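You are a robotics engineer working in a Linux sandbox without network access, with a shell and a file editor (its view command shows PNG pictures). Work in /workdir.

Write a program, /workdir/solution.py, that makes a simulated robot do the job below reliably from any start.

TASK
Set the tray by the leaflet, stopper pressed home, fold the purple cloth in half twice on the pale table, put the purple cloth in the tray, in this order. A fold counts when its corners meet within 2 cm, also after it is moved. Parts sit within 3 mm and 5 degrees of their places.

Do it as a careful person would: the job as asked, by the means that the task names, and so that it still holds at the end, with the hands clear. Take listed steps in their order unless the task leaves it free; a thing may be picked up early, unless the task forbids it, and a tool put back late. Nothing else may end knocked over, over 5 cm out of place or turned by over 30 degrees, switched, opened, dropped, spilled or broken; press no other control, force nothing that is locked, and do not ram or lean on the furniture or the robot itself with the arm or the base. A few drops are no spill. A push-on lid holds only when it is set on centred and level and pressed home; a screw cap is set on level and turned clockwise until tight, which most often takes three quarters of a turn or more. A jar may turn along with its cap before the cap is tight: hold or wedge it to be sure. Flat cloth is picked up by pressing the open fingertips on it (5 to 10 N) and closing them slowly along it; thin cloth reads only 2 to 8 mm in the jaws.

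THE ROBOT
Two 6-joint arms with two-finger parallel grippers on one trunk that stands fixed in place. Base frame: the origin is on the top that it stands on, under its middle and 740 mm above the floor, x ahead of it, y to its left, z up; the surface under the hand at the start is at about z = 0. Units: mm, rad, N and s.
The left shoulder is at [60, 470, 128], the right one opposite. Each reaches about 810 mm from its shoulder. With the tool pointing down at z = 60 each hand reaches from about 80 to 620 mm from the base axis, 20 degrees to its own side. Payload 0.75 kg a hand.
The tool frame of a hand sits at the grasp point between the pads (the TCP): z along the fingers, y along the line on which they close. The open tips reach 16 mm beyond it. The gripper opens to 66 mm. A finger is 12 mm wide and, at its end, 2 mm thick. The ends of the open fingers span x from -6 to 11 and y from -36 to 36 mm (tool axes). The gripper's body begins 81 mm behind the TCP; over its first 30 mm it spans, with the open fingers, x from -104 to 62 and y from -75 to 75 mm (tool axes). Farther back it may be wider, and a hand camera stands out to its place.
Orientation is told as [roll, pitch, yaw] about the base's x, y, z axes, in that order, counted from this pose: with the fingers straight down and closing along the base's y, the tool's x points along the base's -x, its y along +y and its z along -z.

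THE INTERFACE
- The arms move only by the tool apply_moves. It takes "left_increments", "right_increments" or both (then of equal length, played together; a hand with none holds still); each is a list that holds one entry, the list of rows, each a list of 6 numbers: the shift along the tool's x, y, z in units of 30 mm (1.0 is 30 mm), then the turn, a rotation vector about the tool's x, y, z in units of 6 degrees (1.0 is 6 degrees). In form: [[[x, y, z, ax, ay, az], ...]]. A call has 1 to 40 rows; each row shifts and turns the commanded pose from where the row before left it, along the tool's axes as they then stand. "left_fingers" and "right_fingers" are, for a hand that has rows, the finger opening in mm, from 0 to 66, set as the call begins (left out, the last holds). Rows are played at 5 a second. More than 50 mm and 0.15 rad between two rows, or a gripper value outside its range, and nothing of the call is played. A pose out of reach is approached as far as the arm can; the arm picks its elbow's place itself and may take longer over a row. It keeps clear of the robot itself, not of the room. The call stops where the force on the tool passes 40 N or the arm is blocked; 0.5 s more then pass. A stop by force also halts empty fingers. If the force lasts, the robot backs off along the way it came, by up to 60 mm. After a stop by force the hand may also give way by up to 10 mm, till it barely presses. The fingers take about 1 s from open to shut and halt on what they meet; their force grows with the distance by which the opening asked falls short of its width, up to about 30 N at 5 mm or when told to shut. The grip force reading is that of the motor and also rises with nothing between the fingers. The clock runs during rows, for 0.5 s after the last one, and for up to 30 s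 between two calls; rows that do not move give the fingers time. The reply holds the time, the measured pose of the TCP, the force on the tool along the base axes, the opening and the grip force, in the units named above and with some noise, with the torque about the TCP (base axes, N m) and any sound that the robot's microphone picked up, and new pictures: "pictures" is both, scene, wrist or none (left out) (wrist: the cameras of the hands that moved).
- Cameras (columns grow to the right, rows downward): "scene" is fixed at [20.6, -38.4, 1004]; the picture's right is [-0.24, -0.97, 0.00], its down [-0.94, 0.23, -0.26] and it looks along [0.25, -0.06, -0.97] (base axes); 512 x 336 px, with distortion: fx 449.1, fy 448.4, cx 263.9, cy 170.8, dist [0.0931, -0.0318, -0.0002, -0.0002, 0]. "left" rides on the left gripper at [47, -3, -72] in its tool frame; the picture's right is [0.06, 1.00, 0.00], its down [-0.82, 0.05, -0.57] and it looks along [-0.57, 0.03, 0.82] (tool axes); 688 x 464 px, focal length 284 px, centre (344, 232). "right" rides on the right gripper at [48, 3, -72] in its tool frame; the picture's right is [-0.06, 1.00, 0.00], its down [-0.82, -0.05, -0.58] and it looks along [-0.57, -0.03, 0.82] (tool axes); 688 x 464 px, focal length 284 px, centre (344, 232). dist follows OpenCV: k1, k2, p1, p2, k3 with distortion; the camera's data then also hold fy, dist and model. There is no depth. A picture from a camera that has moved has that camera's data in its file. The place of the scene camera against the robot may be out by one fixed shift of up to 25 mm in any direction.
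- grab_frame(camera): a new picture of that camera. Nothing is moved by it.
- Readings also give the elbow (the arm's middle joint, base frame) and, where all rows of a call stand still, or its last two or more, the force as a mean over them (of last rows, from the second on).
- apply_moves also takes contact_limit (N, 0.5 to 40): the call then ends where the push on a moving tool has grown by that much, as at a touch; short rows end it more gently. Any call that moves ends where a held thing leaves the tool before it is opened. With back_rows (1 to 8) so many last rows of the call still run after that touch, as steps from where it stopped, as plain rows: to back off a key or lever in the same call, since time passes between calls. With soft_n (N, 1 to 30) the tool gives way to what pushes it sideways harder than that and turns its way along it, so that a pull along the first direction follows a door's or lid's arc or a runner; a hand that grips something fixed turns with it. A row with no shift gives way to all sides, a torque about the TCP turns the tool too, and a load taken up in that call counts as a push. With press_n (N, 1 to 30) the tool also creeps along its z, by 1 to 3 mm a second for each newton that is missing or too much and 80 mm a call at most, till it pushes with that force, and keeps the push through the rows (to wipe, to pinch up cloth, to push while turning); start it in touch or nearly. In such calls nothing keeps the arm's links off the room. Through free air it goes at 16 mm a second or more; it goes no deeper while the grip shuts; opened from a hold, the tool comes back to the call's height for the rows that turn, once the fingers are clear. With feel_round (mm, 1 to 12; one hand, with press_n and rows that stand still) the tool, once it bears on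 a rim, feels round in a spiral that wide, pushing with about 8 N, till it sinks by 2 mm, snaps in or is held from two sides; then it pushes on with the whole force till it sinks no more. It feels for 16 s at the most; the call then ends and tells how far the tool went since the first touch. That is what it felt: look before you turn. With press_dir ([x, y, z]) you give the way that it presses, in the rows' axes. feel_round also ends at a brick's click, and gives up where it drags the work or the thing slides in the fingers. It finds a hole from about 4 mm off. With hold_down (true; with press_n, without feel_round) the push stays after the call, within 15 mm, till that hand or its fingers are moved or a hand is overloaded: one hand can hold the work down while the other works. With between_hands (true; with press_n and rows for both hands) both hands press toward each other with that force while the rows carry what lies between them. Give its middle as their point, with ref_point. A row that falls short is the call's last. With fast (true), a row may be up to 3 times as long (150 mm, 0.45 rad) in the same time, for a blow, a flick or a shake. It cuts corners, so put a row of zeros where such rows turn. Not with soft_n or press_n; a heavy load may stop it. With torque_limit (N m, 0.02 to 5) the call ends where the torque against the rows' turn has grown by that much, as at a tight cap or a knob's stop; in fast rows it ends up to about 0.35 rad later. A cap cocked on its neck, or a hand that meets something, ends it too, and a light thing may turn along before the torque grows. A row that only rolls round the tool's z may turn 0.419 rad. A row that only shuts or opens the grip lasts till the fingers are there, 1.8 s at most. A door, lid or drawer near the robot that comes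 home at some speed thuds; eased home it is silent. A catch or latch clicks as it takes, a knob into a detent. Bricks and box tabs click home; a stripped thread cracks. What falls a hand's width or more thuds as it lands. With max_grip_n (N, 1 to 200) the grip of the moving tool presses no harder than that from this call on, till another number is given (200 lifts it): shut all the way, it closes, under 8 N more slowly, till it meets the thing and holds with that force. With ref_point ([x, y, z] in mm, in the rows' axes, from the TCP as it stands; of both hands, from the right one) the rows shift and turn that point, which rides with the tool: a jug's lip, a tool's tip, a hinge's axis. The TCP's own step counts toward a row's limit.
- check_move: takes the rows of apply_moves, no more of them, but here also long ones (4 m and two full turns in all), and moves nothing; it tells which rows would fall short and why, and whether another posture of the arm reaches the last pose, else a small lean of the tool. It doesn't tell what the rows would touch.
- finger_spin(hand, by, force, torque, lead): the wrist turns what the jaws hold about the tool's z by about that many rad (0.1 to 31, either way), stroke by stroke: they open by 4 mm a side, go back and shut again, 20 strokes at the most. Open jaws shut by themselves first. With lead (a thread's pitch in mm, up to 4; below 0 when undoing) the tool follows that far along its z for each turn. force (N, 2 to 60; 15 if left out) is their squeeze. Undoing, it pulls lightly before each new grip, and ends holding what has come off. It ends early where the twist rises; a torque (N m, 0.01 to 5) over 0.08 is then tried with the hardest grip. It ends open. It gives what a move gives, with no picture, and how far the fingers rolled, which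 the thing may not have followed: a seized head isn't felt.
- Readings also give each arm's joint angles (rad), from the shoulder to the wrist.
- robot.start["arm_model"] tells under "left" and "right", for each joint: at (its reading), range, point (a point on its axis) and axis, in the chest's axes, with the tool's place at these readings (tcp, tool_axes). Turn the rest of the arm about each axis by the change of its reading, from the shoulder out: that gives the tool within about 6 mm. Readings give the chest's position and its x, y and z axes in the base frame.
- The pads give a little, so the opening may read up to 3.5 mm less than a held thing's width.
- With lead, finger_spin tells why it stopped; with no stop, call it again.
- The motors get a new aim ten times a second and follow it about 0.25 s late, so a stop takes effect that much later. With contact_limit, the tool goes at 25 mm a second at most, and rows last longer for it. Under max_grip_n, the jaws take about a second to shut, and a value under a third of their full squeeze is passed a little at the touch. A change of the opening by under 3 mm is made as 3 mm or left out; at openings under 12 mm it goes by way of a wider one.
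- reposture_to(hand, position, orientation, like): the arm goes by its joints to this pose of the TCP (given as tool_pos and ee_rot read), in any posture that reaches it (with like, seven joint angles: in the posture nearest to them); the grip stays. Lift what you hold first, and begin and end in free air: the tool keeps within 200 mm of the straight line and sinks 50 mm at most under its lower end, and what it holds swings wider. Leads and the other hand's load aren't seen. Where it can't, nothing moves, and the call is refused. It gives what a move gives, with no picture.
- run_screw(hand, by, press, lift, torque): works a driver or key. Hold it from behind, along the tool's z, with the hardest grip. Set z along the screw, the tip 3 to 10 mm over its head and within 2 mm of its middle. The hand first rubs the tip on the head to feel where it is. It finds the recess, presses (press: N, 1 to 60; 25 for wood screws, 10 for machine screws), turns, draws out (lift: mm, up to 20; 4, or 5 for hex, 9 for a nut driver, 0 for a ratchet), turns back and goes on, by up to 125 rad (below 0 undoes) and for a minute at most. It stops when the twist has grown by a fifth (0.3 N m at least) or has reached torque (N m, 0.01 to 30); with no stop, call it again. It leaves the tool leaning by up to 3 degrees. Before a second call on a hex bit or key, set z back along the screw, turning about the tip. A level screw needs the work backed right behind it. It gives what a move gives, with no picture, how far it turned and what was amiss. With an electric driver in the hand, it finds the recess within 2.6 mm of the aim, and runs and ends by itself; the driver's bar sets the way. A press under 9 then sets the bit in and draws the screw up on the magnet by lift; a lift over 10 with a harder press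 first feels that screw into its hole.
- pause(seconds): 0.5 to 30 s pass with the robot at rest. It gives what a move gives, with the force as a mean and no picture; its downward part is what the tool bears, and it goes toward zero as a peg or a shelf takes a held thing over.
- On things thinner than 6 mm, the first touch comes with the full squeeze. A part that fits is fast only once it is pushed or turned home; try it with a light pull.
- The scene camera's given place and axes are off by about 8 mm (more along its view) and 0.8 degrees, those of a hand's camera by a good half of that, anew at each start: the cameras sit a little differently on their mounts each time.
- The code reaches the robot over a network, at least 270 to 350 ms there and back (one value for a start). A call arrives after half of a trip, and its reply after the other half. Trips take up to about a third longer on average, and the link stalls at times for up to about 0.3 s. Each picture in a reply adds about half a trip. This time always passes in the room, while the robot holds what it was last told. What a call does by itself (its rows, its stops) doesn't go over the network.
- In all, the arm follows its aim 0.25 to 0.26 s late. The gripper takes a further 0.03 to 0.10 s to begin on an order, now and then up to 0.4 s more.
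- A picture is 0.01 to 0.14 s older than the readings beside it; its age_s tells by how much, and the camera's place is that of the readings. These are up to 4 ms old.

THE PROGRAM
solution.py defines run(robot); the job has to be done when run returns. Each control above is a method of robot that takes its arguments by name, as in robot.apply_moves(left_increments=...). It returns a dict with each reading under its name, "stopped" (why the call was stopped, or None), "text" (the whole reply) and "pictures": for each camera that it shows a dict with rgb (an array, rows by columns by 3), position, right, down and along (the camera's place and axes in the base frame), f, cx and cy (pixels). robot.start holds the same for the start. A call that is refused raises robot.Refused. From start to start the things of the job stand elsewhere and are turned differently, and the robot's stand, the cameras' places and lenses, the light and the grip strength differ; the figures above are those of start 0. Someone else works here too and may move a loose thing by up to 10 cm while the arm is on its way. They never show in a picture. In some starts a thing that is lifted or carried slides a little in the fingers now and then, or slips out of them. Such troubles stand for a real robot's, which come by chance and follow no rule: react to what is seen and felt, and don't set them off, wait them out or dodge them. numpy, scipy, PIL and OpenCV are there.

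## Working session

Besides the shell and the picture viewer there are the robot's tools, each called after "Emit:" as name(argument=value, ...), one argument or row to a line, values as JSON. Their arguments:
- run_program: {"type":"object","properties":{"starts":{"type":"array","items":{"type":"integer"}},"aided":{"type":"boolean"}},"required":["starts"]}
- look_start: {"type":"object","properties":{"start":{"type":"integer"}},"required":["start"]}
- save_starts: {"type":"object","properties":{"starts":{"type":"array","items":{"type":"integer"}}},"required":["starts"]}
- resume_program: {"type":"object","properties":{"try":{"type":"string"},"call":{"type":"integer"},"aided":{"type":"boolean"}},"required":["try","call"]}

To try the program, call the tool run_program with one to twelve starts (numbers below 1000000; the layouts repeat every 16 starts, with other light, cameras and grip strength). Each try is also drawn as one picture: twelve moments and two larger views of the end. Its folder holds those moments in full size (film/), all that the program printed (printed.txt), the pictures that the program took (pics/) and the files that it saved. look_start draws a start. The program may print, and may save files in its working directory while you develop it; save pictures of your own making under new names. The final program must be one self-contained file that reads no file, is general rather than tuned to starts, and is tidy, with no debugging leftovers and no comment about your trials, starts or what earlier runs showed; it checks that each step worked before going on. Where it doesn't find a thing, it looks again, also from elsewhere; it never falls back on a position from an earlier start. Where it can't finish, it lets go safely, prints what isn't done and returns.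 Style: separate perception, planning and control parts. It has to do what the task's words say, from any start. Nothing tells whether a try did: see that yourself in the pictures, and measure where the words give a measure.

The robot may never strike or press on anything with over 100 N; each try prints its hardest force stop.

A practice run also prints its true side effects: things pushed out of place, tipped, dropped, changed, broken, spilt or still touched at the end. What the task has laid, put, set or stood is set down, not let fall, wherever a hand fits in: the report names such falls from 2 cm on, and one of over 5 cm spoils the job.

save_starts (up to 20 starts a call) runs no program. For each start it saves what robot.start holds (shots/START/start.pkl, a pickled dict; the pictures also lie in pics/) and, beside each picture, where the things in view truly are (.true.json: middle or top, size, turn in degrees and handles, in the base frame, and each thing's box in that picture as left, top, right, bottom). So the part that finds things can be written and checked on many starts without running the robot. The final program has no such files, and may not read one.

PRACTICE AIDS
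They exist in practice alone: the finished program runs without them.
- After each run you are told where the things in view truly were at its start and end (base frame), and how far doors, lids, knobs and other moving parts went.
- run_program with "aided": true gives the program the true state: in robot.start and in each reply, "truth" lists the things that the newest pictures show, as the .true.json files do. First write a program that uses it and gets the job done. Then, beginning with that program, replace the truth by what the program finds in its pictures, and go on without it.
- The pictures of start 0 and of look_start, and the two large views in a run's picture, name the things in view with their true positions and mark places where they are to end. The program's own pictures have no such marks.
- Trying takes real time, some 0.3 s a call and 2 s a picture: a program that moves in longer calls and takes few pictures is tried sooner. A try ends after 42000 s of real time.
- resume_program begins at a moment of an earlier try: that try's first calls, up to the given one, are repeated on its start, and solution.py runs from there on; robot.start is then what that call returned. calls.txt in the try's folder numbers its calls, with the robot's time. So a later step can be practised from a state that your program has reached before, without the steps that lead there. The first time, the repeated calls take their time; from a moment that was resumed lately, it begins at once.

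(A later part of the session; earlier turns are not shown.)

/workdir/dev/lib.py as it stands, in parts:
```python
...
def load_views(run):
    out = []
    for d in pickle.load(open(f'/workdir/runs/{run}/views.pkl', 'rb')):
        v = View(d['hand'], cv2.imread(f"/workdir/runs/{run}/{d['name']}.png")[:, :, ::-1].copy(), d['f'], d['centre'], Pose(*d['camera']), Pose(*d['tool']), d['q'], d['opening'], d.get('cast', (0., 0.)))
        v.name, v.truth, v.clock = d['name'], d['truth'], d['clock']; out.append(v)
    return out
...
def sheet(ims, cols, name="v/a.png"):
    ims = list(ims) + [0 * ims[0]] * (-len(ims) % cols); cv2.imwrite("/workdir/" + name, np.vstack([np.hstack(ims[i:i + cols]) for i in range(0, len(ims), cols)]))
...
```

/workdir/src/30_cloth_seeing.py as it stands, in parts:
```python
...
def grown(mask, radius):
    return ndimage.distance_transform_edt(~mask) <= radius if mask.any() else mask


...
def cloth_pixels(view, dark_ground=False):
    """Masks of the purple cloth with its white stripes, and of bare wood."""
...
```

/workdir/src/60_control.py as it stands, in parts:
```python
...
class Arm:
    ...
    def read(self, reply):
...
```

View /workdir/v/a.png

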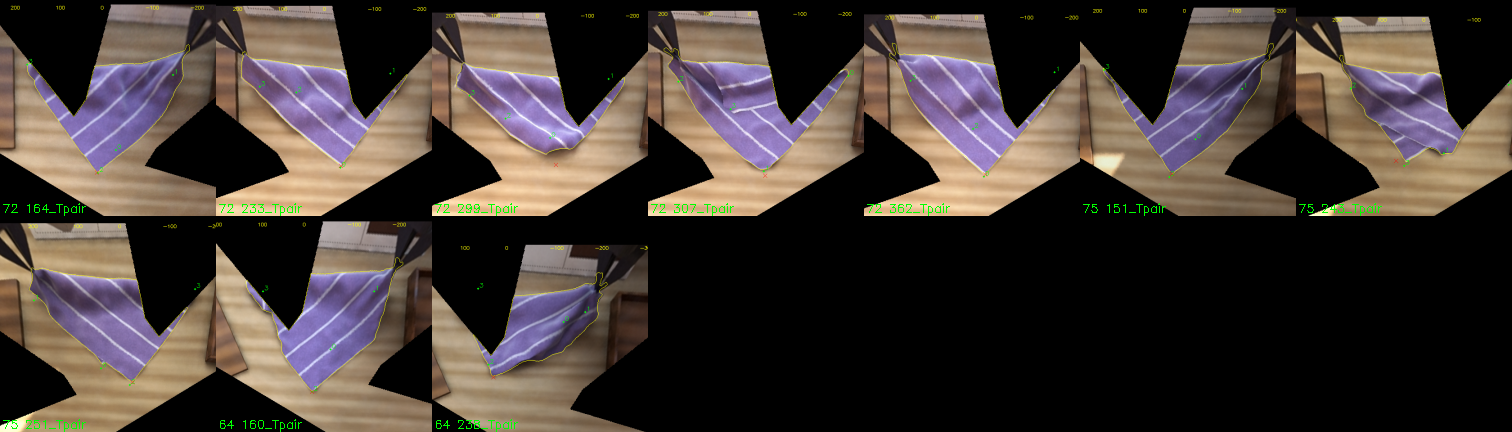

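```bash
cd /workdir; ls runs | tail -30
```

```text
048_start53
049_start35
050_start35
051_start35
052_start35
053_start35
054_start35
055_start35
056_start33
056_start36
056_start38
056_start39
056_start41
056_start42
056_start45
056_start46
057_start46
058_start46
059_start38
059_start46
059_start64
059_start66
059_start67
059_start69
059_start72
059_start75
060_start75
061_start75
062_start75
063_start75
```

```bash
cd /workdir && cat dev/h1.py; cat dev/lib.py | head -60; grep -n "def tints" -B3 -A22 src/10_geometry.py src/20_calibration.py | cut -d- -f2- | head -70
```

```text
exec(open('/workdir/dev/lib.py').read())
import re,time
ims=[]
for run in sys.argv[1].split(','):
    vs=[v for v in load_views(run) if 'held' in v.name]
    L=[l for l in open(f'runs/{run}/log.txt')]; shape=None; shapes=[]
    for l in L:
        w=l.split()
        if w[2]=='seen': shape={'flask':FLASK,'stopper':STOPPER,'bowl':BOWL}[w[4]]; first=True
        if w[2]=='held': shapes.append((shape,first,float(w[-1]))); first=False
    for v,(shape,first,sup) in zip(vs,shapes):
        t=v.truth[NAMES[shape.name]]
        if sup>0.6 or t['tilt']>60: continue
        h={FLASK:(33,8),STOPPER:(16.5,3.5),BOWL:(37,10)}[shape]
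        ax=v.tool.R.T@UP; g=Part(shape,TIPS-(0,0,h[1])-(h[0]-shape.height/2)*ax,ax)
        t0=time.time(); p=held_part(v,g); w=p.moved(v.tool)
        print(run,v.name,shape.name,sup,fmt(p.support),'moved',fmt(p.centre-g.centre),'err',fmt(w.centre-t['centre']),round(np.degrees(w.tilt)),t['tilt'],round(time.time()-t0,1))
import glob, pickle, sys
exec("".join(open(f).read() for f in sorted(glob.glob('/workdir/src/[0-8]*.py'))))
def load_views(run):
    out = []
    for d in pickle.load(open(f'/workdir/runs/{run}/views.pkl', 'rb')):
        v = View(d['hand'], cv2.imread(f"/workdir/runs/{run}/{d['name']}.png")[:, :, ::-1].copy(), d['f'], d['centre'], Pose(*d['camera']), Pose(*d['tool']), d['q'], d['opening'], d.get('cast', (0., 0.)))
        v.name, v.truth, v.clock = d['name'], d['truth'], d['clock']; out.append(v)
    return out
def circle3(c, r, z, n=40): return np.array([[c[0] + r * np.cos(a), c[1] + r * np.sin(a), z] for a in np.linspace(0, 6.283, n)])
def rect3(t, z, key='centre'):
    a = np.radians(t['yaw']); u, w = along(a) * t['size'][0] / 2, along(a + np.pi / 2) * t['size'][1] / 2; c = np.array(t[key][:2])
    return np.array([at(c + i * u + j * w, z) for i, j in ((1, 1), (1, -1), (-1, -1), (-1, 1), (1, 1))])
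def draw(v, curves, S=2, gamma=0.8, colour=(0, 255, 0)):
    im = (255 * (cv2.resize(v.rgb[:, :, ::-1], None, fx=S, fy=S, interpolation=cv2.INTER_CUBIC) / 255.) ** gamma).astype(np.uint8)
    for c in curves:
        p = (v.project(c) + .5) * S - .5
        if len(p) == 1: cv2.circle(im, tuple(np.round(p[0]).astype(int)), 2, colour, -1)
        else: cv2.polylines(im, [np.round(p * 16).astype(np.int32)], False, colour, 1, cv2.LINE_AA, 4)
    return im
def recal(run):
    """views of a run, with poses from a fresh calibration on its survey"""
    st = pickle.load(open("/workdir/shots/0/start.pkl", "rb")); arms = {h: Arm(h, st) for h in HANDS}; vs = load_views(run); f = f"/workdir/runs/{run}/recal.pkl"
    if not os.path.exists(f):
        sv = [v for v in vs if "survey" in v.name]
        cal = Calibration(sv, {h: a.chain for h, a in arms.items()}, {h: [v.tool.inverse() @ v.camera for v in sv if v.hand == h][0] for h in HANDS}); cal.solve()
        pickle.dump(({h: (cal.result(h)[0], cal.result(h)[1].p, cal.result(h)[1].R) for h in HANDS}, cal.points), open(f, "wb"))
    c, pts = pickle.load(open(f, "rb"))
    for v in vs: v.tool = arms[v.hand].chain.forward(v.q + c[v.hand][0]); v.camera = v.tool @ Pose(*c[v.hand][1:])
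    return vs, pts
def crop(v, P, half=45, S=5, curves=(), gamma=0.8):
    im = np.pad(draw(v, curves, S, gamma), ((half * S,) * 2, (half * S,) * 2, (0, 0))); c = np.clip(v.project(P), 0, (687, 463)).astype(int) * S
    return im[c[1]:c[1] + 2 * half * S, c[0]:c[0] + 2 * half * S]
def sheet(ims, cols, name="v/a.png"):
    ims = list(ims) + [0 * ims[0]] * (-len(ims) % cols); cv2.imwrite("/workdir/" + name, np.vstack([np.hstack(ims[i:i + cols]) for i in range(0, len(ims), cols)]))
class Mock:
    """kinematic stand-in: follows rows exactly, shows the start pictures"""
    class Refused(Exception): pass
    def __init__(s, k=0):
        s.start = pickle.load(open(f"/workdir/shots/{k}/start.pkl", "rb")); s.arms = {h: Arm(h, s.start) for h in HANDS}; s.state = dict(s.start, text="", stopped=None)
        s.cmd = {h: a.chain.forward(a.command) for h, a in s.arms.items()}; s.rows = 0
    def apply_moves(s, **kw):
        for h, a in s.arms.items():
            for r in kw.get(h + "_increments", [[]])[0]:
                r = np.array(r); assert np.linalg.norm(r[:3]) * 30 <= 50 and np.linalg.norm(r[3:]) * np.radians(6) <= .15
                s.cmd[h] = s.cmd[h] @ Pose(r[:3] * 30, turn(r[3:] * np.radians(6))); s.rows += 1
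                q = a.chain.inverse(s.cmd[h]); sag, fr = a.lag(q); a.q = np.clip(a.q, q - sag - fr, q - sag + fr)
            p = a.chain.forward(a.q); s.state[h + "_tool_pos"] = p.p; s.state[h + "_ee_rot"] = Rotation.from_matrix(p.R @ TOOL_DOWN).as_euler("xyz")
            s.state[h + "_joint angles"] = np.insert(a.q, 2, 0); s.state[h + "_opening"] = max(2.0, kw.get(h + "_fingers", s.state[h + "_opening"]))
        return dict(s.state)
    def grab_frame(s, camera): return dict(s.state)
    def pause(s, seconds): return dict(s.state)
44-        return mask > 0
45-
46-    @cached_property
src/20_calibration.py:47:    def tints(self):
48-        """Log ratios of red and of blue to green, and the brightness, for each pixel."""
49-        smooth = cv2.GaussianBlur(self.rgb.astype(np.float32), (0, 0), 0.7) + 4
50-        red, green, blue = np.moveaxis(smooth, -1, 0)
51-        return np.log(red / green) - self.cast[0], np.log(blue / green) - self.cast[1], smooth.max(-1)
52-
53-    @cached_property
54-    def edges(self):
55-        """For each pixel, the colour gradient's products xx, xy and yy."""
56-        image = cv2.GaussianBlur(np.log(self.rgb.astype(np.float32) + 25), (0, 0), 0.7)
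57-        image = 2 * image - image.mean(-1, keepdims=True)
58-        dx, dy = cv2.Sobel(image, -1, 1, 0) / 8, cv2.Sobel(image, -1, 0, 1) / 8
59-        return np.dstack([(dx * dx).sum(-1), (dx * dy).sum(-1), (dy * dy).sum(-1)])
60-
61-    def value_at(self, image, points):
62-        """The image's values where the points appear, and how much each of them counts."""
63-        pixels = self.project(points)
64-        nearness = (200 / np.maximum(np.linalg.norm(points - self.camera.p, axis=-1), 170)) ** 2
65-        return sample(image, pixels), (sample(self.clear, pixels) > 0.99) * nearness
66-
67-
68-def colour_cast(views):
69-    """By how much a camera's tints are off. The commonest ones in its views are those of the table."""
```

```bash
cd /workdir && cat > dev/i1.py <<'EOF'
exec(open('/workdir/dev/lib.py').read())
# the views with the most saturated pixels next to cloth, over all runs
import glob
best=[]
for d in sorted(glob.glob('runs/0[45][0-9]_start*')):
    fs=[f for f in glob.glob(d+'/d*_over_*.png')+glob.glob(d+'/d*_look_*.png')[::3]]
    b=(0,None)
    for f in fs:
        im=cv2.imread(f)[::2,::2].astype(int); B,G,R=im[...,0],im[...,1],im[...,2]
        pur=(B>G*1.27)&(R>G*.9)&(B>60)
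        if pur.sum()<500: continue
        n=((im.max(-1)>245)&(cv2.dilate(cv2.erode(pur.astype(np.uint8),None),None,iterations=8)>0)).sum()
        if n>b[0]: b=(n,f)
    if b[1]: best.append(b)
best.sort(reverse=True); print(best[:12])
sheet([cv2.resize(cv2.imread(f),None,fx=.6,fy=.6) for n,f in best[:9]],3)
EOF
python3 dev/i1.py
```

```text
[(np.int64(7169), 'runs/059_start66/d165_over_left.png'), (np.int64(2809), 'runs/042_start44/d102_over_right.png'), (np.int64(2034), 'runs/059_start38/d104_look_left.png'), (np.int64(1854), 'runs/056_start33/d133_over_left.png'), (np.int64(1609), 'runs/048_start42/d221_over_right.png'), (np.int64(1339), 'runs/042_start35/d103_look_right.png'), (np.int64(1339), 'runs/042_start34/d113_over_right.png'), (np.int64(1198), 'runs/059_start72/d404_over_left.png'), (np.int64(1142), 'runs/059_start64/d121_look_right.png'), (np.int64(1013), 'runs/041_start18/d111_over_left.png'), (np.int64(808), 'runs/056_start41/d172_over_left.png'), (np.int64(765), 'runs/042_start40/d098_look_right.png')]
```

View /workdir/v/a.png

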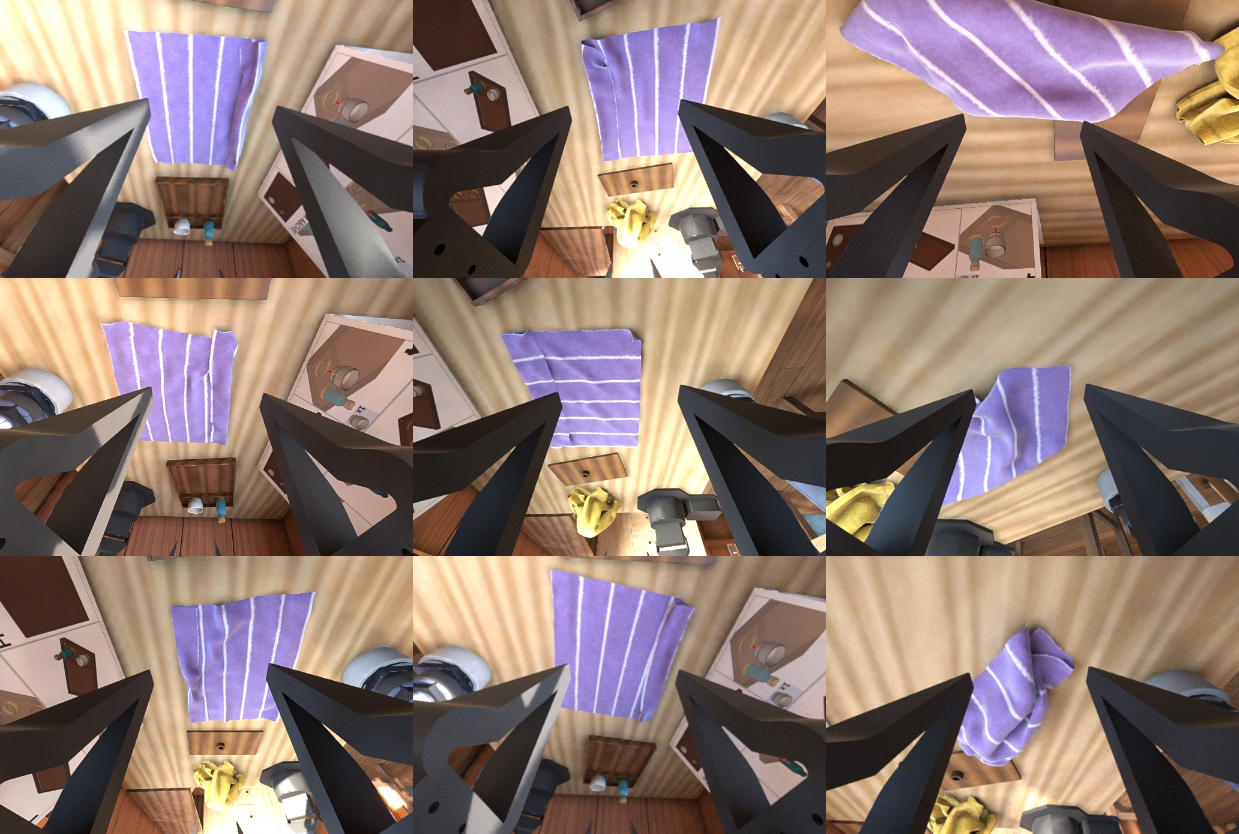

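```bash
cd /workdir && cat > dev/i2.py <<'EOF'
exec(open('/workdir/dev/lib.py').read())
vs=[v for v in load_views('059_start75') if 'over_' in v.name and 'hover' not in v.name]
sc=[]
for v in vs:
    c=cloth_pixels(v)[0]; g=ndimage.binary_opening(v.rgb[...,0]>248,iterations=3); sc.append((g&grown(c,10)).sum())
o=np.argsort(sc)[::-1]; print([sc[i] for i in o[:10]])
ims=[]
for i in o[[0,2,5]]:
    v=vs[i]; c,b=cloth_pixels(v); g=ndimage.binary_opening(v.rgb[...,0]>248,iterations=3); p=np.argwhere(g&grown(c,10)).mean(0).astype(int)
    cr=lambda im: cv2.resize(np.pad(im,((60,60),(60,60),(0,0)))[p[0]:p[0]+120,p[1]:p[1]+120],None,fx=3,fy=3,interpolation=0)
    ims+=[cr(v.rgb[...,::-1]),cr(np.dstack([c*255,b*255,0*b]).astype(np.uint8))]
    print(v.name,v.cast,[tuple(map(int,v.rgb[p[0]+d,p[1]])) for d in range(-24,25,6)])
sheet(ims[::2]+ims[1::2],3)
EOF
python3 dev/i2.py
```

```text
[np.int64(624), np.int64(549), np.int64(388), np.int64(387), np.int64(383), np.int64(360), np.int64(358), np.int64(328), np.int64(318), np.int64(300)]
d164_over_left (-0.009999999999999981, -0.009999999999999981) [(255, 254, 230), (255, 255, 235), (255, 254, 239), (254, 254, 236), (255, 249, 255), (249, 226, 255), (221, 191, 240), (227, 189, 252), (209, 172, 245)]
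d255_over_left (-0.009999999999999981, -0.009999999999999981) [(255, 255, 241), (253, 253, 240), (255, 255, 243), (254, 253, 235), (255, 249, 209), (244, 206, 255), (222, 184, 254), (170, 139, 207), (134, 110, 173)]
d262_over_right (-0.009999999999999981, -0.05000000000000002) [(139, 119, 169), (141, 122, 169), (145, 124, 172), (201, 170, 208), (255, 255, 218), (255, 255, 212), (208, 179, 129), (119, 86, 51), (154, 107, 60)]
```

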